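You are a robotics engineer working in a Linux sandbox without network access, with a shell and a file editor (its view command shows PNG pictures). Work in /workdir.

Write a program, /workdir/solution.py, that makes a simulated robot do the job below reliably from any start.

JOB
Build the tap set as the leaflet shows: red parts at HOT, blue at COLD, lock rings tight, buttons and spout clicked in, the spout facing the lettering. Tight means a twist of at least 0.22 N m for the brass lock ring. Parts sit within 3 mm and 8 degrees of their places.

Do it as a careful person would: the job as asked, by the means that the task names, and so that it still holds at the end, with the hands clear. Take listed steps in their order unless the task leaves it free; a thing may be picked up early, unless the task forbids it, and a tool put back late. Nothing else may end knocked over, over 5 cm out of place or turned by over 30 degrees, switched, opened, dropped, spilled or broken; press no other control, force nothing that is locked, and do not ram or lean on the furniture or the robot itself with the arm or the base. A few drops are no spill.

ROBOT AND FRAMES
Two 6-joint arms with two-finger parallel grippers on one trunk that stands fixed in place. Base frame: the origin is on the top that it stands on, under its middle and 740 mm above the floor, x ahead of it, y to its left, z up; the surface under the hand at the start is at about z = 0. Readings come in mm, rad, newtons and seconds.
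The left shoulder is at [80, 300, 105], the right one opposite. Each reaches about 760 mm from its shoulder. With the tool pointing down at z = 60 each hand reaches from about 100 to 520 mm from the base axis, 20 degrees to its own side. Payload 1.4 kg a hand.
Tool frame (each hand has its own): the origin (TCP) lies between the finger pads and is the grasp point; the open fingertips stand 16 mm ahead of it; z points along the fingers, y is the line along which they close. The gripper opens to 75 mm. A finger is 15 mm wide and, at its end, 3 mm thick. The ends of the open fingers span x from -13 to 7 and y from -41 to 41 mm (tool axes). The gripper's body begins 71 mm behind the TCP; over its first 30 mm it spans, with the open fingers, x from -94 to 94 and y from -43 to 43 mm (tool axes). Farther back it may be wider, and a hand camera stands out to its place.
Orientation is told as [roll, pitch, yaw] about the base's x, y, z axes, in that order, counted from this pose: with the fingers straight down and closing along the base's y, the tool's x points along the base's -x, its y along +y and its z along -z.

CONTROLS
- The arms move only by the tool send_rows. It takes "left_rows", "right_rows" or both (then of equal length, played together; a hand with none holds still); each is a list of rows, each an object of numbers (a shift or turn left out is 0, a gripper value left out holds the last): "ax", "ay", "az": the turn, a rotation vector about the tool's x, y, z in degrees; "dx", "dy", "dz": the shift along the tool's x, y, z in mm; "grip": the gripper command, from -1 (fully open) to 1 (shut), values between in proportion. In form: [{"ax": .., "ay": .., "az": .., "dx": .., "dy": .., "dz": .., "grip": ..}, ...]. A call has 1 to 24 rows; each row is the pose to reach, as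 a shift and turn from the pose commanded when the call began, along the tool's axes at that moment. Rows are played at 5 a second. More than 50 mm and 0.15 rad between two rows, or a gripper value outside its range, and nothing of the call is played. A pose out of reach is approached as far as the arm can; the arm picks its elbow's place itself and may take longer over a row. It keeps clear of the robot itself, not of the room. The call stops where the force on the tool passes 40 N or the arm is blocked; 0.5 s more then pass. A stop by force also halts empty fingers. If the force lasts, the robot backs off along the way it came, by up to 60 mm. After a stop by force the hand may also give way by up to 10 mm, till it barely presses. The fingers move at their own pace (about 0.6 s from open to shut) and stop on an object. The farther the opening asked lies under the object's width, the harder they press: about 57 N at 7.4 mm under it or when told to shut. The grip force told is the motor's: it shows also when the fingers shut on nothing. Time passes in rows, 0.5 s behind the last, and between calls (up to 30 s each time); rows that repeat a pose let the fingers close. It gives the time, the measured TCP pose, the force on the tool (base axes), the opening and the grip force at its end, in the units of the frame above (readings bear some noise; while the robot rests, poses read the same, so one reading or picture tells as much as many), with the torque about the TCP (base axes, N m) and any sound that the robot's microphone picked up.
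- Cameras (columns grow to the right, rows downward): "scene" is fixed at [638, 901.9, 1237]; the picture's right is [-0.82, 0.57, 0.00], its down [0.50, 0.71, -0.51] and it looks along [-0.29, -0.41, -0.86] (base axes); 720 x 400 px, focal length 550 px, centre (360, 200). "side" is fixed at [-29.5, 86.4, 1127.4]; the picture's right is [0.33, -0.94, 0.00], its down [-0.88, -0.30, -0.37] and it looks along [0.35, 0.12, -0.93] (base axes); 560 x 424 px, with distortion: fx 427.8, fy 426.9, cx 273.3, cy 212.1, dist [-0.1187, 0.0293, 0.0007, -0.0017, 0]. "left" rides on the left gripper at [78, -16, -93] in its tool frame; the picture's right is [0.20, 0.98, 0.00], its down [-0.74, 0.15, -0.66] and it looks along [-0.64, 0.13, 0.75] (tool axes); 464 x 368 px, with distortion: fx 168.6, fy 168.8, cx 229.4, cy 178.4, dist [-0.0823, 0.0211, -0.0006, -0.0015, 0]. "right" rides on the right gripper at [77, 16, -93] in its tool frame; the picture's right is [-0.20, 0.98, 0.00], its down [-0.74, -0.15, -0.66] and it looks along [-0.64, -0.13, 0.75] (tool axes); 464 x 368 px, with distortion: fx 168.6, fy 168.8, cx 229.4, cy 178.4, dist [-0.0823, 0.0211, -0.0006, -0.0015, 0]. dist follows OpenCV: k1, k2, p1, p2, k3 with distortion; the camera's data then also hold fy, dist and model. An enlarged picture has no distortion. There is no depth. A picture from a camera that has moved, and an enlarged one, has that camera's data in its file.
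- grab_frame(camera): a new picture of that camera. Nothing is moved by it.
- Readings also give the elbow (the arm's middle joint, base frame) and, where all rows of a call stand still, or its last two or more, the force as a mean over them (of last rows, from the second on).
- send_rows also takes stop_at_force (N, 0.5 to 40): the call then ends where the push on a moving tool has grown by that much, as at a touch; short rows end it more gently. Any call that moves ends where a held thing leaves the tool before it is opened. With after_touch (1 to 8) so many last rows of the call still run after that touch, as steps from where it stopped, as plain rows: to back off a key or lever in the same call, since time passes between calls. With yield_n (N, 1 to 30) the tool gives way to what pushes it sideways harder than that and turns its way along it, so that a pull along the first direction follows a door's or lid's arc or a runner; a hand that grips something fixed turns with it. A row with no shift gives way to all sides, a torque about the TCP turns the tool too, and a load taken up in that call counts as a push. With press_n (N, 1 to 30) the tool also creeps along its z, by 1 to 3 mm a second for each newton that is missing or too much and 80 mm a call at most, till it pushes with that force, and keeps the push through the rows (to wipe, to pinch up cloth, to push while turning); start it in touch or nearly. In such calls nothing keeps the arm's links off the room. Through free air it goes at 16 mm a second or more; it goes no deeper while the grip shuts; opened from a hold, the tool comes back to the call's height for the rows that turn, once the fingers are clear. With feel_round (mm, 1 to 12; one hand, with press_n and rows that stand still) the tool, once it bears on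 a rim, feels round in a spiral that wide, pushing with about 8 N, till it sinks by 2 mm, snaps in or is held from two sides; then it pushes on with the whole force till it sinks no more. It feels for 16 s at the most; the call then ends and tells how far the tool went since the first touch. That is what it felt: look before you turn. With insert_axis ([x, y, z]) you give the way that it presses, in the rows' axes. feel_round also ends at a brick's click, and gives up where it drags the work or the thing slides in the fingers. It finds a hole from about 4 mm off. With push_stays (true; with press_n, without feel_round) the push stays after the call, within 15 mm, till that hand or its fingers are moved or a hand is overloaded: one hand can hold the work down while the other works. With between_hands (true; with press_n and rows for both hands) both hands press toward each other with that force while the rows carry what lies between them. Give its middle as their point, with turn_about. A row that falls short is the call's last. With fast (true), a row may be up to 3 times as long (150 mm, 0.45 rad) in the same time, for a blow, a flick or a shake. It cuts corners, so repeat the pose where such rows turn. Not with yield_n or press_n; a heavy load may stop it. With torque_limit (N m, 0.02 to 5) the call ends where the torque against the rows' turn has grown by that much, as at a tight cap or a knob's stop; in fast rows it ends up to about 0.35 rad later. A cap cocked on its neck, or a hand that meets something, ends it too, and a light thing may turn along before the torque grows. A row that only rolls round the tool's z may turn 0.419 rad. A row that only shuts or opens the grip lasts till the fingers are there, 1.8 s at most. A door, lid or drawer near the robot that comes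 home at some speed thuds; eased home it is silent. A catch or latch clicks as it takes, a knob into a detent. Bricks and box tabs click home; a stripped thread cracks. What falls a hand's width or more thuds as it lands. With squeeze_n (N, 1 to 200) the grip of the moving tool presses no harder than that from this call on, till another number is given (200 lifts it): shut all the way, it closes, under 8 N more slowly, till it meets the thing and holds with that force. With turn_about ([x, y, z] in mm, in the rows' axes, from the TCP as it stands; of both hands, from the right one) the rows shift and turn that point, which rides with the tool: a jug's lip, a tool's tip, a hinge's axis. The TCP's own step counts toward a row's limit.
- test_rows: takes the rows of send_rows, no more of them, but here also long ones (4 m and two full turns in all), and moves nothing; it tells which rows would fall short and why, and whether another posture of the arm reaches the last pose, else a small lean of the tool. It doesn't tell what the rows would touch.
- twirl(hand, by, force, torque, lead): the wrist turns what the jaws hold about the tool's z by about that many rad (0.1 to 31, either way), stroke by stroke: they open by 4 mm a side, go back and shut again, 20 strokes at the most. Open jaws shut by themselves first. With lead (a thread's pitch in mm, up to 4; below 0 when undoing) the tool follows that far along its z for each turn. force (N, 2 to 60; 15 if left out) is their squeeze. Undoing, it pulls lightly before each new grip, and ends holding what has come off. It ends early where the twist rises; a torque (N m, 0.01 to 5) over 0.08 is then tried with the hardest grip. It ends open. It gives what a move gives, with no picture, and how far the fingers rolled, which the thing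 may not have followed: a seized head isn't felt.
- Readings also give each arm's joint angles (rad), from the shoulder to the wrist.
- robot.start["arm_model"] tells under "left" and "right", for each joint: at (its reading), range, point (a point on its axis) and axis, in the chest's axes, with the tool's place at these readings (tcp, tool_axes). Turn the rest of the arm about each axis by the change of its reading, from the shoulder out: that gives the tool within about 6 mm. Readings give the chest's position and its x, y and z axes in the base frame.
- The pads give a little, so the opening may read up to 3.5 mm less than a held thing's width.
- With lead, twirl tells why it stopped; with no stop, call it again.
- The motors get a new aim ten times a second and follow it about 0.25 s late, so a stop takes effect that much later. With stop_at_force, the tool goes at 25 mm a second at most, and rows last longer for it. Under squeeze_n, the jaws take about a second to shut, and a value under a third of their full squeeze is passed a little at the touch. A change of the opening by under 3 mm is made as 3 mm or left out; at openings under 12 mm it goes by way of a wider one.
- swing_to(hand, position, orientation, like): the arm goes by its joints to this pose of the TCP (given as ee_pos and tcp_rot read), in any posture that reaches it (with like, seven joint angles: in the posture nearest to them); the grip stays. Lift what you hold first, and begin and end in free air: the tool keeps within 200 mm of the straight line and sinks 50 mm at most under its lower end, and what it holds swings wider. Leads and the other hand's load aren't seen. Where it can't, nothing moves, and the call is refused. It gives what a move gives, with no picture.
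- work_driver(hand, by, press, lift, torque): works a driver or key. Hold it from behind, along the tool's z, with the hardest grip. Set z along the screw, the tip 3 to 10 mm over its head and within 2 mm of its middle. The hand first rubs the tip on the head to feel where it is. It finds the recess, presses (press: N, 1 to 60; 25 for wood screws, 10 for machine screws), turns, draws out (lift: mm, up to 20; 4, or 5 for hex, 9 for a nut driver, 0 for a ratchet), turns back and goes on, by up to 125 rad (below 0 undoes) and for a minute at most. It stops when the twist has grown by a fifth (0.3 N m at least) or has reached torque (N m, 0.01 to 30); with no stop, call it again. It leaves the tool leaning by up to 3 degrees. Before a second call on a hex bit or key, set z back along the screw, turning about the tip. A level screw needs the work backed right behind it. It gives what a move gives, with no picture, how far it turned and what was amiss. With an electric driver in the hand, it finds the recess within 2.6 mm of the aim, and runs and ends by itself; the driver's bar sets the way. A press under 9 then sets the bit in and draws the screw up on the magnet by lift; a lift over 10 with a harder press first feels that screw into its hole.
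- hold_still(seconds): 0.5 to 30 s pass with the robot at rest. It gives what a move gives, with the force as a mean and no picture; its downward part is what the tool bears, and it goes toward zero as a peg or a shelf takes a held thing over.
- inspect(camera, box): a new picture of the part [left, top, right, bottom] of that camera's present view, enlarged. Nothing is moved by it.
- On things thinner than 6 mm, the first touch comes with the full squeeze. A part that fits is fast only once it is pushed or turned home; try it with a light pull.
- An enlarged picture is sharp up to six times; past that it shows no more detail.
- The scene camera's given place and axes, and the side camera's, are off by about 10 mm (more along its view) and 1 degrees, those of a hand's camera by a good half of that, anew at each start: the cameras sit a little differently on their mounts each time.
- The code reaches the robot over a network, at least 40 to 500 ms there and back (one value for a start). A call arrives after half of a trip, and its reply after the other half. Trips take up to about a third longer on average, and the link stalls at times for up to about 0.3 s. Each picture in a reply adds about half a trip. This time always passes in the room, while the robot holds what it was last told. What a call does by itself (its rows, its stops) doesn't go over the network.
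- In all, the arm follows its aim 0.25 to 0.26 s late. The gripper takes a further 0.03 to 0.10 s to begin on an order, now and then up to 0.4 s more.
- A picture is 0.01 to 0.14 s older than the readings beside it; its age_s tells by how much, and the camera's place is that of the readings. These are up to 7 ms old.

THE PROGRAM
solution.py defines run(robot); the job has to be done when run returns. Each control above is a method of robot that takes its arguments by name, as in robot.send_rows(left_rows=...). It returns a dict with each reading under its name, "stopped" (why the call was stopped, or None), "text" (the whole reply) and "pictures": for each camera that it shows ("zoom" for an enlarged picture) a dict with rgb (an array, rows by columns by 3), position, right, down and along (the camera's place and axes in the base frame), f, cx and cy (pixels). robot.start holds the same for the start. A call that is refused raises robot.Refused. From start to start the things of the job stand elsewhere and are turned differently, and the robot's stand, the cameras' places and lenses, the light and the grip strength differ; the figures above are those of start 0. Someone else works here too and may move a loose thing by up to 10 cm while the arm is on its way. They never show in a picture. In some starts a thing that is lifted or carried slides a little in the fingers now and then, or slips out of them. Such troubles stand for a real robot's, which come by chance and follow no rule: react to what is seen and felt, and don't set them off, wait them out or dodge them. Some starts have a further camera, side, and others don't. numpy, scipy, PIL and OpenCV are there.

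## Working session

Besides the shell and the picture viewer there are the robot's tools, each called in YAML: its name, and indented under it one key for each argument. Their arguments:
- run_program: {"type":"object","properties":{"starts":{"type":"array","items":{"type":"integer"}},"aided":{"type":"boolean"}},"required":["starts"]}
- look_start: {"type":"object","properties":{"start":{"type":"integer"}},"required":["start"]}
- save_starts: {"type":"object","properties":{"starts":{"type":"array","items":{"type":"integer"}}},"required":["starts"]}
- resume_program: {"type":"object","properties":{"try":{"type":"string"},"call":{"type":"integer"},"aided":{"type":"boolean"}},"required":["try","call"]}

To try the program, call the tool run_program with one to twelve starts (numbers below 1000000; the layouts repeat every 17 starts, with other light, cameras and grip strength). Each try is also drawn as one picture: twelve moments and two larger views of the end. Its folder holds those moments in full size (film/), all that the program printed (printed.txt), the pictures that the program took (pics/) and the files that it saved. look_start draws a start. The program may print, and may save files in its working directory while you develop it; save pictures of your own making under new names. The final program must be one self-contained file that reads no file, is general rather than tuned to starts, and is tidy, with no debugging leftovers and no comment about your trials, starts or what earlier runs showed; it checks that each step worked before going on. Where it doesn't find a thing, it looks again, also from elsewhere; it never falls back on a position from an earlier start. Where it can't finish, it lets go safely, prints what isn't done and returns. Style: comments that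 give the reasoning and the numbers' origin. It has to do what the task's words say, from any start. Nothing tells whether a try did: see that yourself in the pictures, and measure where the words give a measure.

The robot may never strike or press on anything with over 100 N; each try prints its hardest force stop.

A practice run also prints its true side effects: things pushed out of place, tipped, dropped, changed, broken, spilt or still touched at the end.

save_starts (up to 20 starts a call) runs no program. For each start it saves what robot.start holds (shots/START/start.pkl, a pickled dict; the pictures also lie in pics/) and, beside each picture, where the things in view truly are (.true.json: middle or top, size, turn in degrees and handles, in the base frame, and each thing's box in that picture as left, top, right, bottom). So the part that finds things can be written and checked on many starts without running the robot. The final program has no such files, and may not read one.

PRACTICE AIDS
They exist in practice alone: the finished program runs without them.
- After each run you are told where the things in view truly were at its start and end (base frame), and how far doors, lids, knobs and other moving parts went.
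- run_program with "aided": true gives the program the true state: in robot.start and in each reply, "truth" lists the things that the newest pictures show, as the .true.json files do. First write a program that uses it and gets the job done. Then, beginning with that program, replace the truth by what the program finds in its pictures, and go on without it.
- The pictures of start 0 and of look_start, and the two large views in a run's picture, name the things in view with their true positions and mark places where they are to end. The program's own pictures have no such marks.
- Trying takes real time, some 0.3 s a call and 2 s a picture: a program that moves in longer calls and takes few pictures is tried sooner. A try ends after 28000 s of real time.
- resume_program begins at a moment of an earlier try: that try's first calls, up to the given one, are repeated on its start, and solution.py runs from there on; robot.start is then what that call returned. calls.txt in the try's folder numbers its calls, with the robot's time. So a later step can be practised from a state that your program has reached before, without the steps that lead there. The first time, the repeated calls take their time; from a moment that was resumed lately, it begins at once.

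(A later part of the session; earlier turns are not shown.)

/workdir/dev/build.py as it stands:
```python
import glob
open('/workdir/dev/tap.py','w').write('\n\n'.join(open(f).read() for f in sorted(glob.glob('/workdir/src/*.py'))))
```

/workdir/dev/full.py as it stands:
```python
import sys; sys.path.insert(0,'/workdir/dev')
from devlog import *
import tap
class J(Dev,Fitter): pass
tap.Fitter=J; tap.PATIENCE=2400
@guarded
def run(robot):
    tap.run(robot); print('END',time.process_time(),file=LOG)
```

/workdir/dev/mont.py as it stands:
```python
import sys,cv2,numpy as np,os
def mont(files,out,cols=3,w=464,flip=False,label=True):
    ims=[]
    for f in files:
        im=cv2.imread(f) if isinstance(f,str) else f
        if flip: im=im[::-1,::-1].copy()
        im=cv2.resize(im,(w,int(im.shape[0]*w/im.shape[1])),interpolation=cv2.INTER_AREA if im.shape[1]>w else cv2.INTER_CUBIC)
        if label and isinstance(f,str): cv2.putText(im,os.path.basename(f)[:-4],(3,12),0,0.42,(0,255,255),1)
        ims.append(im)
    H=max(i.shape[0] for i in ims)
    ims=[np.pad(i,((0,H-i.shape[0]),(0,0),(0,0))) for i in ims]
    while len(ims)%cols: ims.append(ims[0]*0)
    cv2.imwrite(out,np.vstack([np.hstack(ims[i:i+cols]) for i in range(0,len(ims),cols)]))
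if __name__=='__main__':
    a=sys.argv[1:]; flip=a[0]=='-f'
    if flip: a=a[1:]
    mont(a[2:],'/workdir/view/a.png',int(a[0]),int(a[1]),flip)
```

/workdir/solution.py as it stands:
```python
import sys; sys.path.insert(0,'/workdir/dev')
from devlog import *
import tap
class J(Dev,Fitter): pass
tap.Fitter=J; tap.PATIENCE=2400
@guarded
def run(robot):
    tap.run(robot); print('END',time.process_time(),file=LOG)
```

```bash
cd /workdir; for d in runs/076_*; do echo == $d; awk '/STEP spout/{f=1} f' $d/log.txt | grep -E "slip|press|turn spout|heard|confirm|TROUBLE" | cut -c1-150; done
```

```text
== runs/076_start3042
1629 TROUBLE the right arm stopped: stopped in row 4 (right hand): the held thing left the tool; the commanded pose is now the measured one
1717 turn spout 9.26 9.54 0.00 [ 1.16  0.19  0.97  0.2  -0.82  0.  ] [-0.39  0.   77.97]
1724 slip [-0.71 -0.45  0.99 -0.    0.11 -0.14] -0.06 [(-90.0, 1, [302.0, -199.0, 118.0])]
1728 press 8 [1.  1.1 6.8] [ 0.89 -0.39 -8.38 -0.17  0.03 -0.22]
1729 press 13 [-0.8 -0.2 10.8] [ 0.78 -0.77 -8.88 -0.17  0.03 -0.17]
1731 press 18 [-2.4 -0.4 14.1] [ 0.65 -1.1  -9.65 -0.4   0.2  -0.14]
1732 >> send_rows {'heard': 'snap'}
1732 press 23 [-1.4 -0.3 19.8] [ -0.19  -1.37 -10.91  -0.45   0.37  -0.1 ]
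1733 press 28 [-0.2 -0.5 24.2] [ -1.03  -2.05 -12.07  -0.44   0.54  -0.1 ]
1740 confirm [ 1.72 -0.27 -1.25 -0.01 -0.28  0.18]
== runs/076_start3043
1215 turn spout 101.23 101.44 41.68 [ 3.61  0.51  2.46  0.73 -5.11  0.03] [ 1.57 -0.   66.9 ]
1245 turn spout 41.55 40.82 0.00 [ 1.19 -0.16 -0.66  0.34 -0.46  0.  ] [-0.39  0.   77.97]
1254 slip [-0.52  1.01  1.12  0.51  0.03 -0.81] -0.93 [(-91.0, 1, [251.0, 200.0, 118.0])]
1258 press 8 [0.5 0.4 5. ] [ 0.7   0.57 -8.83  0.26  0.02 -0.1 ]
1259 press 13 [ 1.3 -1.4 10.2] [ 0.6   0.65 -9.22  0.31  0.02 -0.09]
1260 press 18 [-0.2  0.  14.5] [ 0.39  0.95 -9.92  0.31  0.02 -0.09]
1262 >> send_rows {'heard': 'snap'}
1262 press 23 [ 0.5 -0.5 19.3] [  0.43   1.35 -11.09   0.54   0.14  -0.06]
1263 press 28 [-0.4  1.  22.4] [  0.23   1.74 -12.16   0.75   0.44  -0.15]
1271 confirm [ 1.24  0.65  0.67  0.22 -0.1  -0.9 ]
== runs/076_start3044
1254 turn spout -98.29 -97.31 -52.04 [ 0.21 -0.32  0.26 -1.39 -1.04 -0.01] [ -6.68  -0.55 107.27]
1281 turn spout -51.90 -57.04 0.00 [ 1.75  0.26  1.6  -0.57 -0.91 -0.  ] [-0.39  0.   77.97]
1288 slip [ 1.23 -0.18 -0.55 -0.22 -0.05 -0.36] -0.36 [(-91.0, 0, [302.0, -200.0, 117.0])]
1292 press 8 [ 1.9  1.  11.1] [ 0.73 -0.79 -6.22 -0.28 -0.12 -0.02]
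1293 press 13 [-0.2  0.3 13.1] [ 0.63 -0.99 -6.52 -0.28 -0.12 -0.02]
1294 >> send_rows {'heard': 'snap'}
1294 press 18 [-0.4  0.2 16.6] [-0.35 -1.78 -7.92 -0.33  0.16 -0.15]
1295 press 23 [-2.6 -0.9 20.6] [-0.55 -1.54 -8.42 -0.45  0.16 -0.05]
1303 confirm [ 0.46  1.36 -3.72  0.91  1.13 -0.67]
== runs/076_start3045
1099 turn spout -59.93 -59.17 0.00 [ 0.84  0.28  0.13 -0.15 -1.11 -0.  ] [-0.39  0.   77.97]
1108 slip [-1.26 -0.77 -0.28 -0.21  0.59  0.67] 0.70 [(-89.0, 1, [302.0, -300.0, 118.0])]
1111 press 8 [2.5 0.  8.4] [ 1.38  0.92 -7.39  0.12 -0.19  0.03]
1113 press 13 [ 0.2  0.1 12.5] [ 1.41  0.61 -7.66  0.12 -0.36 -0.02]
1114 >> send_rows {'heard': 'snap'}
1114 press 18 [-1.4  0.9 15.8] [ 0.66  0.11 -9.12  0.12  0.04 -0.02]
1115 press 23 [-1.2 -1.  20.5] [ 0.75  0.07 -9.32  0.01  0.05 -0.04]
1124 confirm [ 2.69  2.37 -0.72  0.67 -0.81  0.97]
1131 confirm [ 2.51  0.54  1.24  0.15 -0.76  1.  ]
1138 confirm [ 4.06  0.17 -0.   -0.32 -0.54  1.69]
1138 TROUBLE the spout does not sit at its place
1154 confirm [ 2.21  0.83 -0.14  0.45 -0.35  0.94]
== runs/076_start3046
1245 turn spout -0.07 0.56 0.00 [ 1.16 -0.25  1.66 -0.44 -0.87 -0.  ] [-0.39  0.   77.97]
1253 slip [ 0.08 -1.08 -0.5  -0.65  0.15  0.5 ] 0.44 [(-89.0, 0, [302.0, 250.0, 117.0])]
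1257 press 8 [ 2.1 -1.   9.6] [ 1.43  0.36 -6.71 -0.05 -0.24  0.04]
1259 press 13 [ 1.8 -1.  14.7] [ 1.33  0.41 -7.12  0.06 -0.24 -0.06]
1260 press 18 [-0.2 -0.1 16.3] [ 1.22  0.31 -7.42  0.06 -0.24 -0.06]
1261 >> send_rows {'heard': 'snap'}
1261 press 23 [-2.1 -0.2 20.4] [ 0.75  0.32 -8.62  0.07 -0.13 -0.  ]
1262 press 28 [ 0.8 -0.4 24.7] [ -1.3    0.72 -11.77   0.2    0.56  -0.05]
1271 confirm [ 1.33  0.35 -0.73 -0.18 -0.22  0.39]
== runs/076_start3047
1279 turn spout -69.46 -69.29 0.00 [ 0.9   0.15  0.06 -0.12 -0.61 -0.  ] [ -7.92  -0.57 107.2 ]
1290 slip [-0.66 -1.78  0.81 -1.2   0.29  1.11] 1.09 [(-89.0, 1, [302.0, -300.0, 118.0])]
1295 press 8 [0.1 0.  6.8] [ 0.01 -0.71 -7.99 -0.14  0.21  0.01]
1297 press 13 [ 2.  -0.1 12.1] [-0.3  -1.09 -8.4  -0.24  0.27 -0.  ]
1298 >> send_rows {'heard': 'snap'}
1298 press 18 [ 0.9 -0.6 17.8] [-1.12 -1.6  -9.56 -0.27  0.42 -0.13]
1300 press 23 [ 1.5 -0.7 20.5] [ -1.68  -1.91 -10.74  -0.29   0.77  -0.02]
1309 confirm [ 1.9   0.49  0.41 -0.16 -0.75 -0.29]
== runs/076_start3048
1301 turn spout 0.69 0.30 0.00 [ 1.18  1.02  1.28  0.36 -1.03  0.  ] [-0.39  0.   77.97]
1309 slip [ 0.23 -0.21 -0.29 -0.1   0.05  0.4 ] 0.31 [(-90.0, 0, [302.0, -300.0, 118.0])]
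1314 press 8 [ 1.8 -0.5  7.5] [ 0.44  0.93 -7.28  0.19 -0.16  0.1 ]
1316 press 13 [-1.2  0.2 10.6] [ 0.35  0.24 -8.08  0.19 -0.15 -0.13]
1317 press 18 [-0.5  0.1 15.9] [ 0.18  1.02 -8.67  0.19 -0.04 -0.08]
1318 >> send_rows {'heard': 'snap'}
1318 press 23 [-0.3 -0.5 21.8] [-0.3   0.9  -9.76  0.18  0.25 -0.02]
1320 press 28 [-0.7  0.  25.2] [ -1.74   1.15 -11.51   0.27   0.66  -0.06]
1328 confirm [-0.73  0.06 -1.92 -0.31  0.78  0.21]
== runs/076_start3049
1126 turn spout -100.28 -101.30 -35.39 [ 0.67 -0.05  0.83 -0.41 -0.99 -0.  ] [-15.53  -4.16 121.93]
1152 turn spout -35.37 -37.34 0.00 [ 1.73 -0.59  1.17 -0.46 -1.   -0.  ] [-0.39  0.   77.97]
1160 slip [1.17 0.23 0.81 0.04 0.18 0.32] 0.19 [(-90.0, 1, [303.0, -200.0, 118.0])]
1165 press 8 [ 0.8 -0.7  7.9] [ 0.09 -0.27 -8.42 -0.2   0.13 -0.1 ]
1166 press 13 [ 0.6  0.  11.7] [ 0.18 -0.75 -9.22 -0.26  0.13 -0.11]
1167 press 18 [-2.3 -1.7 14.2] [ 0.08 -0.56 -9.62 -0.26  0.13 -0.11]
1168 >> send_rows {'heard': 'snap'}
1168 press 23 [-3.4 -1.4 17.9] [ -1.48  -1.34 -10.84  -0.46   0.55  -0.03]
1170 press 28 [-2.2 -0.8 22.3] [ -1.57  -1.61 -11.43  -0.52   0.6   -0.15]
1184 confirm [ 0.94 -0.01 -0.24  0.01 -0.31  0.08]
== runs/076_start3050
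1394 turn spout -120.29 -120.32 -40.10 [ 0.78  0.08  1.86  0.01 -2.36  0.  ] [-14.43  -4.35 121.56]
1422 turn spout -39.96 -42.79 0.00 [ 1.22  0.25  0.67  0.03 -0.55  0.  ] [-0.39  0.   77.97]
1429 slip [ 0.57 -0.58  0.53 -0.38 -0.07  1.63] 1.40 [(-89.0, 1, [302.0, -201.0, 118.0])]
1434 press 8 [-0.2 -0.8  5.6] [ 0.35 -0.2  -7.83 -0.11 -0.1   0.03]
1435 press 13 [ 1.1  0.6 12.2] [ 0.36 -0.51 -8.24 -0.11 -0.04 -0.09]
1436 >> send_rows {'heard': 'snap'}
1436 press 18 [-1.1 -1.6 13.8] [-0.32 -0.93 -9.84 -0.28  0.08  0.01]
1437 press 23 [-0.9 -1.1 20.6] [ -0.6   -0.67 -10.14  -0.39   0.14   0.11]
1449 confirm [-0.6  -0.91 -0.81 -0.36  0.49  0.91]
== runs/076_start3051
1293 turn spout -129.91 -128.83 -47.24 [-0.09  0.55  0.27 -0.45  0.19  0.  ] [ 0.39 -0.   77.97]
1321 turn spout -47.08 -47.86 0.00 [ 1.   -0.48 -0.96 -0.02 -0.06 -0.  ] [-0.39  0.   77.97]
1330 slip [ 1.58 -0.41  1.92 -0.44 -0.24  0.52] 0.53 [(-90.0, 1, [302.0, -199.0, 120.0])]
1333 press 8 [0.7 0.3 6.9] [-0.43 -0.57 -9.42 -0.15  0.23  0.  ]
1334 press 13 [ 0.9  0.2 10.7] [ -0.78  -0.83 -10.19  -0.26   0.35  -0.02]
1335 press 18 [-0.5  0.  15.3] [ -0.79  -1.19 -10.87  -0.37   0.35   0.08]
1336 >> send_rows {'heard': 'snap'}
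1336 press 23 [-0.4 -1.  17.6] [ -1.04  -2.   -12.21  -0.59   0.53   0.05]
1338 press 28 [-1.1  0.  22.1] [ -0.85  -2.38 -12.71  -0.59   0.53  -0.06]
1344 confirm [-1.69 -0.08 -2.67  0.82  1.4  -0.09]
```

```bash
cd /workdir; cat dev/final.py; python3 dev/build.py; python3 dev/final.py; python3 /tmp/chk.py | grep -v "shadows [az] "; awk 'length>120' solution.py; wc solution.py; grep -n -i "truth\|self.log\|self.note\|open(\|pickle\|start [0-9]\|trial" solution.py; cp solution.py dev/final_077.py; head -40 solution.py
```

```text
import glob,re,ast,sys
src='\n\n'.join(open(f).read() for f in sorted(glob.glob('/workdir/src/*.py')))
lines=[l for l in src.split('\n') if not re.match(r'\s*self\.(log|note)\(',l)]
s='\n'.join(lines)
s=s.replace("    def note(self, *values): pass\n\n    def log(self, *values): pass\n\n\n","\n")
s=s.replace("        except Trouble as trouble:\n            return False","        except Trouble:\n            return False")
s=open('/workdir/dev/header.txt').read()+s
s=re.sub(r'\n{4,}','\n\n\n',s)
ast.parse(s)
assert 'self.log' not in s and 'self.note' not in s
open('/workdir/solution.py','w').write(s.rstrip('\n')+'\n')
print(len(s.split('\n')),'lines; longest',max(map(len,s.split('\n'))))
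2674 lines; longest 120
unused def run
unused global run
[]
  2673  18719 145883 solution.py
"""Builds the tap set: valves, lock rings, bell covers, handles, buttons, collar and spout, in the leaflet's order.

The arms are soft and their readings are some millimetres and degrees off, so all fine moves are aimed by the
hands' cameras. Each thing has a model whose edges are fitted to enlarged pictures; the models' sizes were
measured in such pictures. The program
  1. calibrates each camera on its own fingertips, and both arms on the deck,
  2. reads the HOT side from the lettering and searches the table for the parts,
  3. takes each part, measures how it sits in the fingers, lowers it onto its seat, screws or presses it home,
     and checks its place with the hand open.
The arm nearer to the deck fits all parts. The other one passes it those that lie too far away.
After a mishap the hand is emptied, the part is looked for anew and the step is tried again.

Lengths are in mm, angles in degrees, forces in N and torques in N m.
"""
import collections
import contextlib
import functools
import itertools

import cv2
import numpy as np
from scipy.optimize import least_squares
from scipy.spatial.transform import Rotation

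# ----------------------------------------------------------------------------------------------
# Poses: 4 x 4 matrices, in mm. Most helpers also take stacks of them.
# ----------------------------------------------------------------------------------------------

DOWN = np.diag([-1.0, 1.0, -1.0, 1.0])      # the tool at roll = pitch = yaw = 0


def shift(x=0.0, y=0.0, z=0.0):
    x, y, z = np.broadcast_arrays(x, y, z)
    T = np.tile(np.eye(4), x.shape + (1, 1))
    T[..., 0, 3], T[..., 1, 3], T[..., 2, 3] = x, y, z
    return T


def turn(axis, degrees):
    a = np.radians(degrees)
```

run_program:
  starts: [4000,4001,4002,4003,4004,4005,4006,4007,4008,4009]

```text
start 4000: the program ran to its end; ended at 1215 s after 752 calls; force stops 0; side effects: none; picture: runs/077_start4000/film.png
truly, at the start (base frame, mm): red valve middle [218.0, -254.0, 38.0], turned 57.0 degrees; silver bell cover middle [461.0, -582.0, 19.0], turned -175.0 degrees; gold cross handle middle [427.0, -686.0, 11.0], turned 18.0 degrees; blue valve middle [272.0, -299.0, 38.0], turned 105.0 degrees; silver bell cover middle [295.0, -681.0, 19.0], turned 1.0 degrees; gold cross handle middle [119.0, -426.0, 11.0], turned 139.0 degrees; gold spout collar middle [491.0, 47.0, 7.0], turned 152.0 degrees; brass lock ring middle [121.0, 89.0, 8.0], turned 89.0 degrees; red button middle [209.0, -193.0, 6.0], turned -142.0 degrees; brass lock ring middle [292.0, 103.0, 8.0], turned -18.0 degrees; blue button middle [266.0, -226.0, 6.0], turned -48.0 degrees; silver spout middle [361.0, -78.0, 72.0], turned -10.0 degrees; tap set leaflet middle [609.0, -268.0, 133.0], turned -69.0 degrees; valve block middle [304.0, -27.0, 13.0], turned -100.0 degrees
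truly, at the end (base frame, mm): red valve middle [339.0, -200.0, 86.0], turned 0.0 degrees; silver bell cover middle [339.0, -200.0, 75.0], turned -122.0 degrees; gold cross handle middle [339.0, -400.0, 105.0], turned 90.0 degrees; blue valve middle [339.0, -400.0, 86.0], turned 90.0 degrees; silver bell cover middle [338.0, -400.0, 75.0], turned 40.0 degrees; gold cross handle middle [339.0, -200.0, 105.0], turned 90.0 degrees; gold spout collar middle [340.0, -301.0, 63.0], turned 146.0 degrees; brass lock ring middle [339.0, -400.0, 69.0], turned -28.0 degrees; red button middle [339.0, -200.0, 122.0], turned -128.0 degrees; brass lock ring middle [339.0, -200.0, 69.0], turned 14.0 degrees; blue button middle [339.0, -400.0, 122.0], turned -60.0 degrees; silver spout middle [302.0, -300.0, 116.0], turned -91.0 degrees; valve block middle [304.0, -28.0, 13.0], turned -101.0 degrees
The tap set is built.

start 4001: the program ran to its end; ended at 1370 s after 815 calls; force stops 0; side effects: none; picture: runs/077_start4001/film.png
truly, at the start (base frame, mm): red valve middle [109.0, -68.0, 38.0], turned -40.0 degrees; silver bell cover middle [412.0, -630.0, 19.0], turned 42.0 degrees; gold cross handle middle [342.0, -512.0, 11.0], turned -37.0 degrees; blue valve middle [178.0, -29.0, 38.0], turned 107.0 degrees; silver bell cover middle [490.0, -541.0, 19.0], turned 80.0 degrees; gold cross handle middle [128.0, -589.0, 11.0], turned -85.0 degrees; gold spout collar middle [507.0, 77.0, 7.0], turned -29.0 degrees; brass lock ring middle [157.0, 136.0, 8.0], turned -8.0 degrees; red button middle [206.0, -140.0, 6.0], turned 107.0 degrees; brass lock ring middle [263.0, 219.0, 8.0], turned -64.0 degrees; blue button middle [214.0, -263.0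, 6.0], turned -107.0 degrees; silver spout middle [422.0, 5.0, 14.0], turned -15.0 degrees; tap set leaflet middle [637.0, -239.0, 133.0], turned -100.0 degrees; valve block middle [344.0, 55.0, 13.0], turned -90.0 degrees
truly, at the end (base frame, mm): red valve middle [339.0, -100.0, 86.0], turned -90.0 degrees; silver bell cover middle [339.0, -300.0, 75.0], turned 86.0 degrees; gold cross handle middle [339.0, -100.0, 105.0], turned 0.0 degrees; blue valve middle [338.0, -300.0, 86.0], turned 0.0 degrees; silver bell cover middle [339.0, -99.0, 75.0], turned 151.0 degrees; gold cross handle middle [338.0, -300.0, 105.0], turned 0.0 degrees; gold spout collar middle [340.0, -200.0, 63.0], turned -48.0 degrees; brass lock ring middle [339.0, -100.0, 69.0], turned -35.0 degrees; red button middle [339.0, -100.0, 122.0], turned 96.0 degrees; brass lock ring middle [339.0, -300.0, 69.0], turned 146.0 degrees; blue button middle [338.0, -300.0, 122.0], turned -178.0 degrees; silver spout middle [302.0, -201.0, 116.0], turned -89.0 degrees; valve block middle [344.0, 55.0, 13.0], turned -90.0 degrees
The tap set is built.

start 4002: the program ran to its end; ended at 1518 s after 889 calls; force stops 0; side effects: none; picture: runs/077_start4002/film.png
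truly, at the start (base frame, mm): red valve middle [66.0, 52.0, 38.0], turned -21.0 degrees; silver bell cover middle [126.0, -414.0, 19.0], turned 122.0 degrees; gold cross handle middle [334.0, -548.0, 11.0], turned 21.0 degrees; blue valve middle [406.0, -97.0, 38.0], turned -8.0 degrees; silver bell cover middle [307.0, -425.0, 19.0], turned 89.0 degrees; gold cross handle middle [173.0, -558.0, 11.0], turned -122.0 degrees; gold spout collar middle [458.0, 190.0, 7.0], turned -56.0 degrees; brass lock ring middle [136.0, 197.0, 8.0], turned 158.0 degrees; red button middle [234.0, -130.0, 6.0], turned 33.0 degrees; brass lock ring middle [264.0, 146.0, 8.0], turned 131.0 degrees; blue button middle [172.0, -178.0, 6.0], turned 95.0 degrees; silver spout middle [435.0, 53.0, 31.0], turned 35.0 degrees; tap set leaflet middle [578.0, -172.0, 133.0], turned -88.0 degrees; valve block middle [344.0, 55.0, 13.0], turned -91.0 degrees
truly, at the end (base frame, mm): red valve middle [339.0, -100.0, 86.0], turned 0.0 degrees; silver bell cover middle [339.0, -300.0, 75.0], turned 17.0 degrees; gold cross handle middle [339.0, -100.0, 105.0], turned 90.0 degrees; blue valve middle [339.0, -301.0, 86.0], turned -1.0 degrees; silver bell cover middle [339.0, -99.0, 75.0], turned 160.0 degrees; gold cross handle middle [339.0, -300.0, 105.0], turned -90.0 degrees; gold spout collar middle [340.0, -200.0, 63.0], turned -165.0 degrees; brass lock ring middle [339.0, -300.0, 69.0], turned -34.0 degrees; red button middle [339.0, -100.0, 122.0], turned 53.0 degrees; brass lock ring middle [339.0, -100.0, 69.0], turned 72.0 degrees; blue button middle [339.0, -301.0, 122.0], turned 83.0 degrees; silver spout middle [302.0, -200.0, 116.0], turned -90.0 degrees; valve block middle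 [344.0, 55.0, 13.0], turned -91.0 degrees
spout: the spout is not seen on its seat
The tap set is built.

start 4003: the program ran to its end; ended at 1431 s after 900 calls; force stops 0; side effects: none; picture: runs/077_start4003/film.png
truly, at the start (base frame, mm): red valve middle [480.0, 92.0, 38.0], turned 8.0 degrees; silver bell cover middle [220.0, -351.0, 19.0], turned 75.0 degrees; gold cross handle middle [225.0, -554.0, 11.0], turned 165.0 degrees; blue valve middle [425.0, -91.0, 38.0], turned 101.0 degrees; silver bell cover middle [440.0, -278.0, 19.0], turned -43.0 degrees; gold cross handle middle [405.0, -434.0, 11.0], turned -162.0 degrees; gold spout collar middle [225.0, 198.0, 7.0], turned 60.0 degrees; brass lock ring middle [380.0, 267.0, 8.0], turned -126.0 degrees; red button middle [145.0, -141.0, 6.0], turned 15.0 degrees; brass lock ring middle [477.0, 243.0, 8.0], turned -65.0 degrees; blue button middle [220.0, -126.0, 6.0], turned -65.0 degrees; silver spout middle [602.0, 89.0, 14.0], turned -125.0 degrees; tap set leaflet middle [630.0, -243.0, 133.0], turned -101.0 degrees; valve block middle [344.0, 55.0, 13.0], turned -90.0 degrees
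truly, at the end (base frame, mm): red valve middle [339.0, -100.0, 86.0], turned 0.0 degrees; silver bell cover middle [339.0, -300.0, 75.0], turned 143.0 degrees; gold cross handle middle [339.0, -300.0, 105.0], turned 0.0 degrees; blue valve middle [338.0, -300.0, 86.0], turned 90.0 degrees; silver bell cover middle [339.0, -100.0, 75.0], turned -53.0 degrees; gold cross handle middle [339.0, -100.0, 105.0], turned -90.0 degrees; gold spout collar middle [339.0, -200.0, 63.0], turned -62.0 degrees; brass lock ring middle [339.0, -100.0, 69.0], turned 33.0 degrees; red button middle [339.0, -100.0, 122.0], turned -5.0 degrees; brass lock ring middle [339.0, -300.0, 69.0], turned 73.0 degrees; blue button middle [338.0, -300.0, 122.0], turned -147.0 degrees; silver spout middle [302.0, -200.0, 116.0], turned -90.0 degrees; valve block middle [344.0, 55.0, 13.0], turned -90.0 degrees
cross handle: the right arm stopped: stopped in row 5 (right hand): the held thing left the tool; the commanded pose is now the measured one
collar: the collar is not where it was
The tap set is built.

start 4004: the program ran to its end; ended at 1481 s after 838 calls; force stops 0; side effects: none; picture: runs/077_start4004/film.png
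truly, at the start (base frame, mm): red valve middle [261.0, -187.0, 38.0], turned 1.0 degrees; silver bell cover middle [449.0, -361.0, 19.0], turned -124.0 degrees; gold cross handle middle [550.0, -463.0, 11.0], turned 132.0 degrees; blue valve middle [102.0, -189.0, 38.0], turned 64.0 degrees; silver bell cover middle [257.0, -371.0, 19.0], turned 154.0 degrees; gold cross handle middle [315.0, -525.0, 11.0], turned -31.0 degrees; gold spout collar middle [155.0, 18.0, 7.0], turned 132.0 degrees; brass lock ring middle [168.0, 145.0, 8.0], turned 111.0 degrees; red button middle [174.0, -146.0, 6.0], turned -51.0 degrees; brass lock ring middle [356.0, 196.0, 8.0], turned 148.0 degrees; blue button middle [176.0, -287.0, 6.0], turned 173.0 degrees; silver spout middle [403.0, -6.0, 72.0], turned 2.0 degrees; tap set leaflet middle [639.0, -134.0, 133.0], turned -101.0 degrees; valve block middle [337.0, 31.0, 13.0], turned -88.0 degrees
truly, at the end (base frame, mm): red valve middle [339.0, -100.0, 86.0], turned 1.0 degrees; silver bell cover middle [339.0, -101.0, 75.0], turned -94.0 degrees; gold cross handle middle [339.0, -101.0, 105.0], turned -180.0 degrees; blue valve middle [339.0, -300.0, 86.0], turned 179.0 degrees; silver bell cover middle [339.0, -299.0, 75.0], turned 112.0 degrees; gold cross handle middle [339.0, -300.0, 105.0], turned 90.0 degrees; gold spout collar middle [339.0, -200.0, 63.0], turned 75.0 degrees; brass lock ring middle [339.0, -300.0, 69.0], turned 111.0 degrees; red button middle [339.0, -100.0, 122.0], turned -67.0 degrees; brass lock ring middle [339.0, -100.0, 69.0], turned 126.0 degrees; blue button middle [339.0, -300.0, 122.0], turned -69.0 degrees; silver spout middle [302.0, -200.0, 116.0], turned -89.0 degrees; valve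 block middle [337.0, 31.0, 13.0], turned -89.0 degrees
The tap set is built.

start 4005: the program ran to its end; ended at 1418 s after 950 calls; force stops 0; side effects: none; picture: runs/077_start4005/film.png
truly, at the start (base frame, mm): red valve middle [317.0, 261.0, 38.0], turned 4.0 degrees; silver bell cover middle [178.0, -365.0, 19.0], turned 45.0 degrees; gold cross handle middle [402.0, -511.0, 11.0], turned -131.0 degrees; blue valve middle [402.0, -146.0, 38.0], turned 103.0 degrees; silver bell cover middle [165.0, -270.0, 19.0], turned 19.0 degrees; gold cross handle middle [349.0, -640.0, 11.0], turned 152.0 degrees; gold spout collar middle [156.0, 111.0, 7.0], turned -90.0 degrees; brass lock ring middle [443.0, 171.0, 8.0], turned -127.0 degrees; red button middle [243.0, -139.0, 6.0], turned -135.0 degrees; brass lock ring middle [420.0, 251.0, 8.0], turned 79.0 degrees; blue button middle [183.0, -190.0, 6.0], turned 73.0 degrees; silver spout middle [390.0, 81.0, 28.0], turned -127.0 degrees; tap set leaflet middle [585.0, -215.0, 133.0], turned -95.0 degrees; valve block middle [345.0, 50.0, 13.0], turned -90.0 degrees
truly, at the end (base frame, mm): red valve middle [339.0, -100.0, 86.0], turned 0.0 degrees; silver bell cover middle [340.0, -300.0, 75.0], turned 115.0 degrees; gold cross handle middle [339.0, -100.0, 105.0], turned 0.0 degrees; blue valve middle [339.0, -300.0, 86.0], turned 90.0 degrees; silver bell cover middle [339.0, -100.0, 75.0], turned 7.0 degrees; gold cross handle middle [339.0, -301.0, 105.0], turned -90.0 degrees; gold spout collar middle [340.0, -200.0, 63.0], turned -90.0 degrees; brass lock ring middle [339.0, -100.0, 69.0], turned 67.0 degrees; red button middle [339.0, -100.0, 122.0], turned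 166.0 degrees; brass lock ring middle [339.0, -300.0, 69.0], turned -61.0 degrees; blue button middle [339.0, -300.0, 122.0], turned 43.0 degrees; silver spout middle [302.0, -201.0, 116.0], turned -89.0 degrees; valve block middle [344.0, 49.0, 13.0], turned -90.0 degrees
spout: the fingers met something on their way
The tap set is built.

start 4006: the program ran to its end; ended at 1286 s after 777 calls; force stops 0; side effects: none; picture: runs/077_start4006/film.png
truly, at the start (base frame, mm): red valve middle [133.0, -234.0, 38.0], turned -38.0 degrees; silver bell cover middle [183.0, -586.0, 19.0], turned -167.0 degrees; gold cross handle middle [502.0, -705.0, 11.0], turned 87.0 degrees; blue valve middle [191.0, -16.0, 38.0], turned -179.0 degrees; silver bell cover middle [522.0, -559.0, 19.0], turned 139.0 degrees; gold cross handle middle [135.0, -414.0, 11.0], turned 25.0 degrees; gold spout collar middle [205.0, 70.0, 7.0], turned -13.0 degrees; brass lock ring middle [111.0, 47.0, 8.0], turned 85.0 degrees; red button middle [175.0, -174.0, 6.0], turned 10.0 degrees; brass lock ring middle [356.0, 40.0, 8.0], turned 118.0 degrees; blue button middle [268.0, -322.0, 6.0], turned -102.0 degrees; silver spout middle [441.0, -70.0, 27.0], turned 10.0 degrees; tap set leaflet middle [623.0, -239.0, 133.0], turned -90.0 degrees; valve block middle [356.0, -66.0, 13.0], turned -95.0 degrees
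truly, at the end (base frame, mm): red valve middle [339.0, -200.0, 86.0], turned 180.0 degrees; silver bell cover middle [339.0, -400.0, 75.0], turned -120.0 degrees; gold cross handle middle [339.0, -400.0, 105.0], turned 89.0 degrees; blue valve middle [339.0, -400.0, 86.0], turned 89.0 degrees; silver bell cover middle [339.0, -199.0, 75.0], turned -176.0 degrees; gold cross handle middle [339.0, -199.0, 105.0], turned 1.0 degrees; gold spout collar middle [340.0, -300.0, 63.0], turned -79.0 degrees; brass lock ring middle [339.0, -400.0, 69.0], turned -27.0 degrees; red button middle [339.0, -200.0, 122.0], turned -43.0 degrees; brass lock ring middle [339.0, -200.0, 69.0], turned 141.0 degrees; blue button middle [339.0, -400.0, 122.0], turned -115.0 degrees; silver spout middle [302.0, -300.0, 116.0], turned -90.0 degrees
The tap set is built.

start 4007: the program ran to its end; ended at 1383 s after 876 calls; force stops 1, the hardest at 40 N; side effects: none; picture: runs/077_start4007/film.png
truly, at the start (base frame, mm): red valve middle [312.0, 143.0, 38.0], turned -12.0 degrees; silver bell cover middle [295.0, -435.0, 19.0], turned -76.0 degrees; gold cross handle middle [411.0, -645.0, 11.0], turned 105.0 degrees; blue valve middle [184.0, -67.0, 38.0], turned 91.0 degrees; silver bell cover middle [450.0, -219.0, 19.0], turned -100.0 degrees; gold cross handle middle [315.0, -560.0, 11.0], turned 59.0 degrees; gold spout collar middle [163.0, 66.0, 7.0], turned -89.0 degrees; brass lock ring middle [180.0, 238.0, 8.0], turned 177.0 degrees; red button middle [185.0, -18.0, 6.0], turned 175.0 degrees; brass lock ring middle [413.0, 236.0, 8.0], turned -59.0 degrees; blue button middle [235.0, -171.0, 6.0], turned -6.0 degrees; silver spout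 middle [454.0, 78.0, 14.0], turned 164.0 degrees; tap set leaflet middle [631.0, -249.0, 133.0], turned -81.0 degrees; valve block middle [342.0, 69.0, 13.0], turned -92.0 degrees
truly, at the end (base frame, mm): red valve middle [339.0, -100.0, 86.0], turned -89.0 degrees; silver bell cover middle [338.0, -301.0, 75.0], turned -83.0 degrees; gold cross handle middle [339.0, -300.0, 105.0], turned -180.0 degrees; blue valve middle [339.0, -300.0, 86.0], turned 0.0 degrees; silver bell cover middle [339.0, -100.0, 75.0], turned -79.0 degrees; gold cross handle middle [339.0, -100.0, 105.0], turned 90.0 degrees; gold spout collar middle [340.0, -200.0, 63.0], turned -149.0 degrees; red button middle [339.0, -100.0, 122.0], turned 145.0 degrees; brass lock ring middle [339.0, -100.0, 69.0], turned -120.0 degrees; blue button middle [339.0, -300.0, 122.0], turned -86.0 degrees; silver spout middle [302.0, -200.0, 116.0], turned -90.0 degrees; valve block middle [342.0, 69.0, 13.0], turned -92.0 degrees
spout: the right arm stopped: stopped in row 3 (right hand): the force on the tool passed its limit at 40 N (the readings are from after the stop); the commanded pose is now the measured one
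The tap set is built.

start 4008: the program ran to its end; ended at 1432 s after 883 calls; force stops 0; side effects: none; picture: runs/077_start4008/film.png
truly, at the start (base frame, mm): red valve middle [252.0, -196.0, 38.0], turned -142.0 degrees; silver bell cover middle [429.0, -255.0, 19.0], turned -170.0 degrees; gold cross handle middle [243.0, -426.0, 11.0], turned -42.0 degrees; blue valve middle [378.0, 250.0, 38.0], turned -126.0 degrees; silver bell cover middle [421.0, -375.0, 19.0], turned 64.0 degrees; gold cross handle middle [349.0, -466.0, 11.0], turned 0.0 degrees; gold spout collar middle [495.0, 198.0, 7.0], turned -22.0 degrees; brass lock ring middle [128.0, 216.0, 8.0], turned 3.0 degrees; red button middle [245.0, -71.0, 6.0], turned -99.0 degrees; brass lock ring middle [316.0, 182.0, 8.0], turned 125.0 degrees; blue button middle [175.0, -232.0, 6.0], turned 136.0 degrees; silver spout middle [473.0, 93.0, 14.0], turned 95.0 degrees; tap set leaflet middle [624.0, -237.0, 133.0], turned -83.0 degrees; valve block middle [343.0, 61.0, 13.0], turned -89.0 degrees
truly, at the end (base frame, mm): red valve middle [338.0, -100.0, 86.0], turned 180.0 degrees; silver bell cover middle [338.0, -100.0, 75.0], turned -131.0 degrees; gold cross handle middle [339.0, -100.0, 105.0], turned 0.0 degrees; blue valve middle [339.0, -300.0, 86.0], turned 90.0 degrees; silver bell cover middle [339.0, -300.0, 75.0], turned 33.0 degrees; gold cross handle middle [339.0, -300.0, 105.0], turned 0.0 degrees; gold spout collar middle [339.0, -199.0, 63.0], turned 123.0 degrees; brass lock ring middle [339.0, -300.0, 69.0], turned -57.0 degrees; red button middle [338.0, -100.0, 122.0], turned -91.0 degrees; brass lock ring middle [339.0, -100.0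, 69.0], turned 98.0 degrees; blue button middle [339.0, -300.0, 122.0], turned -162.0 degrees; silver spout middle [302.0, -200.0, 116.0], turned -90.0 degrees; valve block middle [343.0, 61.0, 13.0], turned -89.0 degrees
The tap set is built.

start 4009: the program ran to its end; ended at 1343 s after 818 calls; force stops 0; side effects: none; picture: runs/077_start4009/film.png
truly, at the start (base frame, mm): red valve middle [395.0, 135.0, 38.0], turned 14.0 degrees; silver bell cover middle [147.0, -241.0, 19.0], turned -5.0 degrees; gold cross handle middle [372.0, -517.0, 11.0], turned -38.0 degrees; blue valve middle [227.0, 195.0, 38.0], turned 139.0 degrees; silver bell cover middle [476.0, -424.0, 19.0], turned 40.0 degrees; gold cross handle middle [176.0, -457.0, 11.0], turned 90.0 degrees; gold spout collar middle [464.0, 167.0, 7.0], turned -94.0 degrees; brass lock ring middle [208.0, 269.0, 8.0], turned -139.0 degrees; red button middle [153.0, -20.0, 6.0], turned -17.0 degrees; brass lock ring middle [371.0, 217.0, 8.0], turned 81.0 degrees; blue button middle [223.0, -181.0, 6.0], turned -76.0 degrees; silver spout middle [425.0, 47.0, 18.0], turned -49.0 degrees; valve block middle [313.0, 75.0, 13.0], turned -83.0 degrees; tap set leaflet middle [594.0, -107.0, 133.0], turned -95.0 degrees
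truly, at the end (base frame, mm): red valve middle [339.0, -101.0, 86.0], turned 0.0 degrees; silver bell cover middle [339.0, -101.0, 75.0], turned 161.0 degrees; gold cross handle middle [339.0, -301.0, 105.0], turned 0.0 degrees; blue valve middle [339.0, -300.0, 86.0], turned 91.0 degrees; silver bell cover middle [339.0, -300.0, 75.0], turned 66.0 degrees; gold cross handle middle [339.0, -101.0, 105.0], turned 90.0 degrees; gold spout collar middle [339.0, -200.0, 63.0], turned -131.0 degrees; brass lock ring middle [339.0, -300.0, 69.0], turned -13.0 degrees; red button middle [339.0, -101.0, 122.0], turned -53.0 degrees; brass lock ring middle [339.0, -100.0, 69.0], turned -16.0 degrees; blue button middle [339.0, -300.0, 122.0], turned -145.0 degrees; silver spout middle [302.0, -200.0, 116.0], turned -89.0 degrees; valve block middle [313.0, 75.0, 13.0], turned -83.0 degrees
The tap set is built.
```

```bash
cd /workdir; d=runs/077_start4007; ls $d $d/film; cat $d/printed.txt | cut -c1-200; tail -130 $d/calls.txt | awk '{printf "%s:%s:%s ", $1,$2,$4} END {print ""}' | sed 's/send_rows/r/g' | fold -w 200; ls $d/pics | tail -30 | grep png
```

```text
runs/077_start4007:
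calls.txt
film
film.png
pics
printed.txt
solution.py

runs/077_start4007/film:
00_0s.png
01_36s.png
02_98s.png
03_157s.png
04_228s.png
05_318s.png
06_483s.png
07_662s.png
08_827s.png
09_968s.png
10_1191s.png
11_1383s.png
spout: the right arm stopped: stopped in row 3 (right hand): the force on the tool passed its limit at 40 N (the readings are from after the stop); the commanded pose is now the measured one
The tap set is built.
747:1184.8:inspect 748:1186.0:r 749:1187.3:r 750:1188.5:r 751:1189.8:r 752:1191.1:r 753:1192.3:r 754:1193.6:r 755:1194.7:r 756:1196.0:r 757:1197.4:r 758:1197.6:inspect 759:1197.9:inspect 760:1204.5:r 
761:1204.9:test_rows 762:1210.3:r 763:1211.2:r 764:1211.5:test_rows 765:1211.7:test_rows 766:1215.6:r 767:1215.7:inspect 768:1216.7:test_rows 769:1219.0:r 770:1221.2:r 771:1223.1:r 772:1224.2:r 773:12
25.2:r 774:1226.3:r 775:1227.6:r 776:1229.5:r 777:1229.6:inspect 778:1232.1:test_rows 779:1236.4:r 780:1236.5:inspect 781:1240.6:r 782:1241.7:r 783:1242.7:r 784:1243.8:r 785:1244.8:r 786:1246.1:r 787:
1247.4:r 788:1248.4:r 789:1249.7:r 790:1251.8:r 791:1252.1:test_rows 792:1256.0:r 793:1258.0:r 794:1258.4:test_rows 795:1258.5:test_rows 796:1264.0:r 797:1266.3:r 798:1266.4:inspect 799:1267.4:test_ro
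ws 800:1269.7:r 801:1272.0:r 802:1273.8:r 803:1274.9:r 804:1276.0:r 805:1277.0:r 806:1278.1:r 807:1279.4:r 808:1281.3:r 809:1281.4:inspect 810:1283.9:test_rows 811:1288.8:r 812:1291.0:r 813:1293.3:r 8
14:1293.5:inspect 815:1296.3:inspect 816:1298.0:r 817:1299.1:r 818:1300.2:r 819:1301.2:r 820:1302.3:r 821:1303.6:r 822:1304.8:r 823:1306.1:r 824:1307.3:r 825:1308.2:swing_to 826:1309.0:swing_to 827:13
09.9:swing_to 828:1311.0:r 829:1312.2:r 830:1314.1:r 831:1314.5:test_rows 832:1319.4:r 833:1319.5:inspect 834:1319.8:inspect 835:1324.4:r 836:1324.8:test_rows 837:1324.9:test_rows 838:1328.2:r 839:132
8.4:inspect 840:1328.7:inspect 841:1333.2:r 842:1335.5:r 843:1337.3:r 844:1338.4:r 845:1339.5:r 846:1340.5:r 847:1341.6:r 848:1342.9:r 849:1345.9:r 850:1347.0:r 851:1348.1:r 852:1349.1:r 853:1350.2:r 
854:1351.2:r 855:1351.4:inspect 856:1354.8:r 857:1356.1:r 858:1357.3:r 859:1358.6:r 860:1359.7:r 861:1360.9:r 862:1362.8:r 863:1363.2:test_rows 864:1367.0:r 865:1367.2:inspect 866:1367.5:inspect 867:1
369.9:test_rows 868:1371.9:r 869:1372.1:inspect 870:1372.4:inspect 871:1373.0:test_rows 872:1377.5:r 873:1377.7:inspect 874:1378.0:inspect 875:1378.5:test_rows 876:1383.0:r 
856_zoom.png
867_zoom.png
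872_zoom.png
873_zoom.png
891_zoom.png
892_zoom.png
898_zoom.png
899_zoom.png
914_zoom.png
924_zoom.png
925_zoom.png
928_zoom.png
929_zoom.png
932_zoom.png
933_zoom.png
```

View /workdir/runs/077_start4007/film.png

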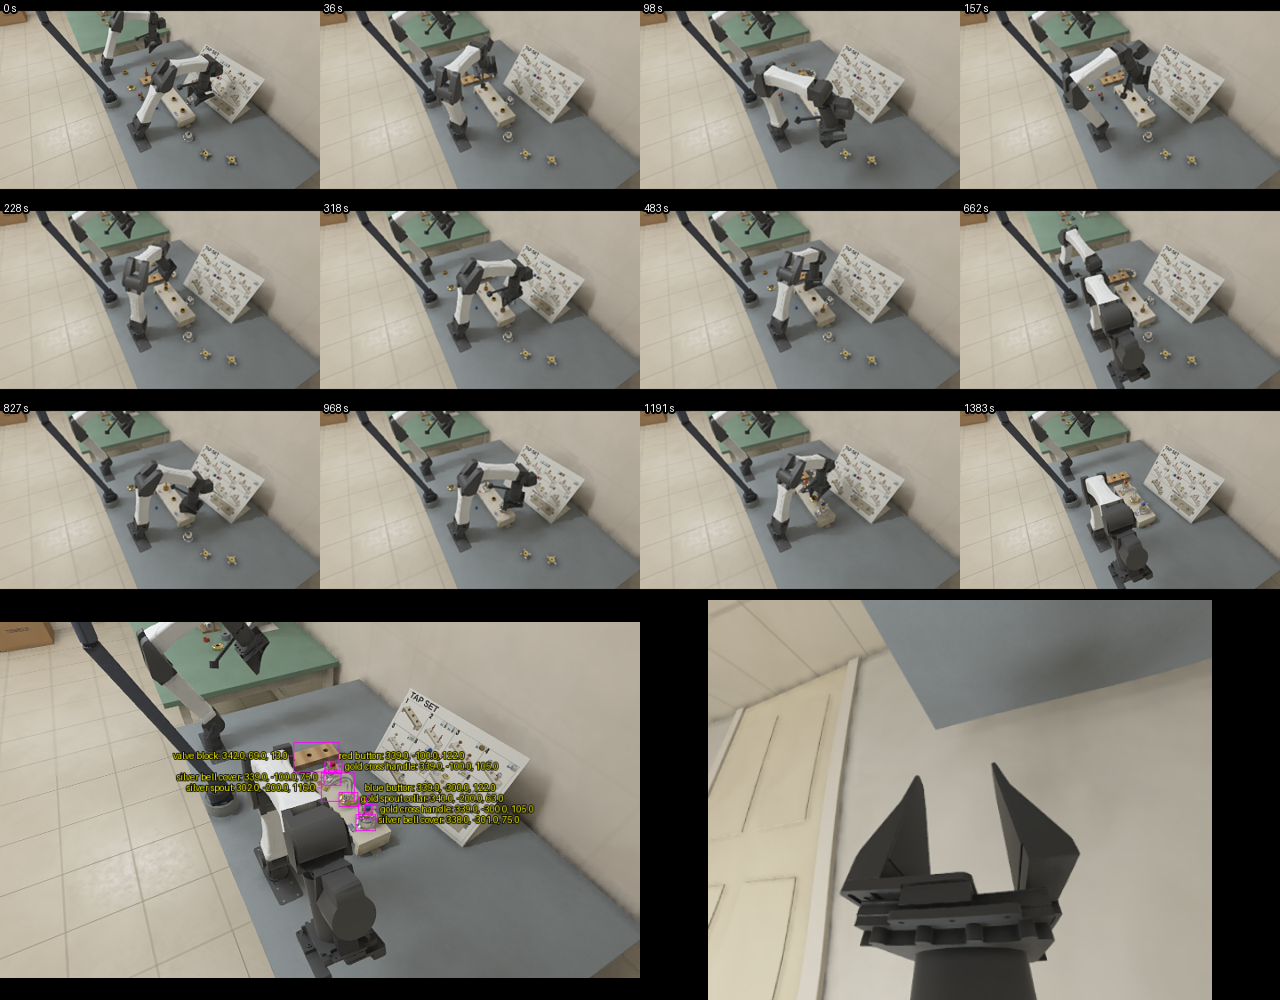

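```bash
cd /workdir; d=runs/077_start4007/pics; ls $d | grep png | tail -20 | tr '\n' ' '; python3 dev/mont.py 4 400 $d/{856,867,872,873,891,892,898,899}_zoom.png
```

```text
815_zoom.png 816_zoom.png 824_zoom.png 834_zoom.png 837_zoom.png 856_zoom.png 867_zoom.png 872_zoom.png 873_zoom.png 891_zoom.png 892_zoom.png 898_zoom.png 899_zoom.png 914_zoom.png 924_zoom.png 925_zoom.png 928_zoom.png 929_zoom.png 932_zoom.png 933_zoom.png 
```

View /workdir/view/a.png

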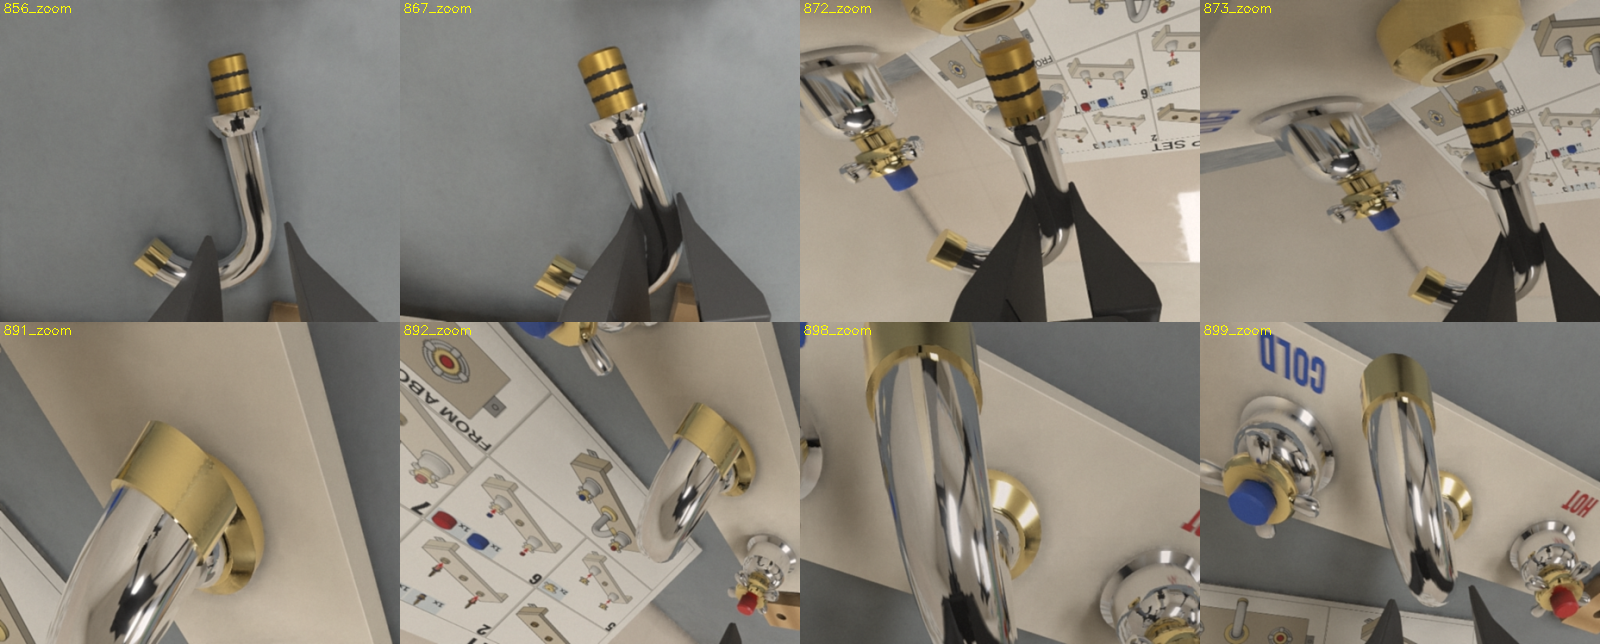

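```bash
cd /workdir; cp dev/full.py solution.py
```

```text
(no output)
```

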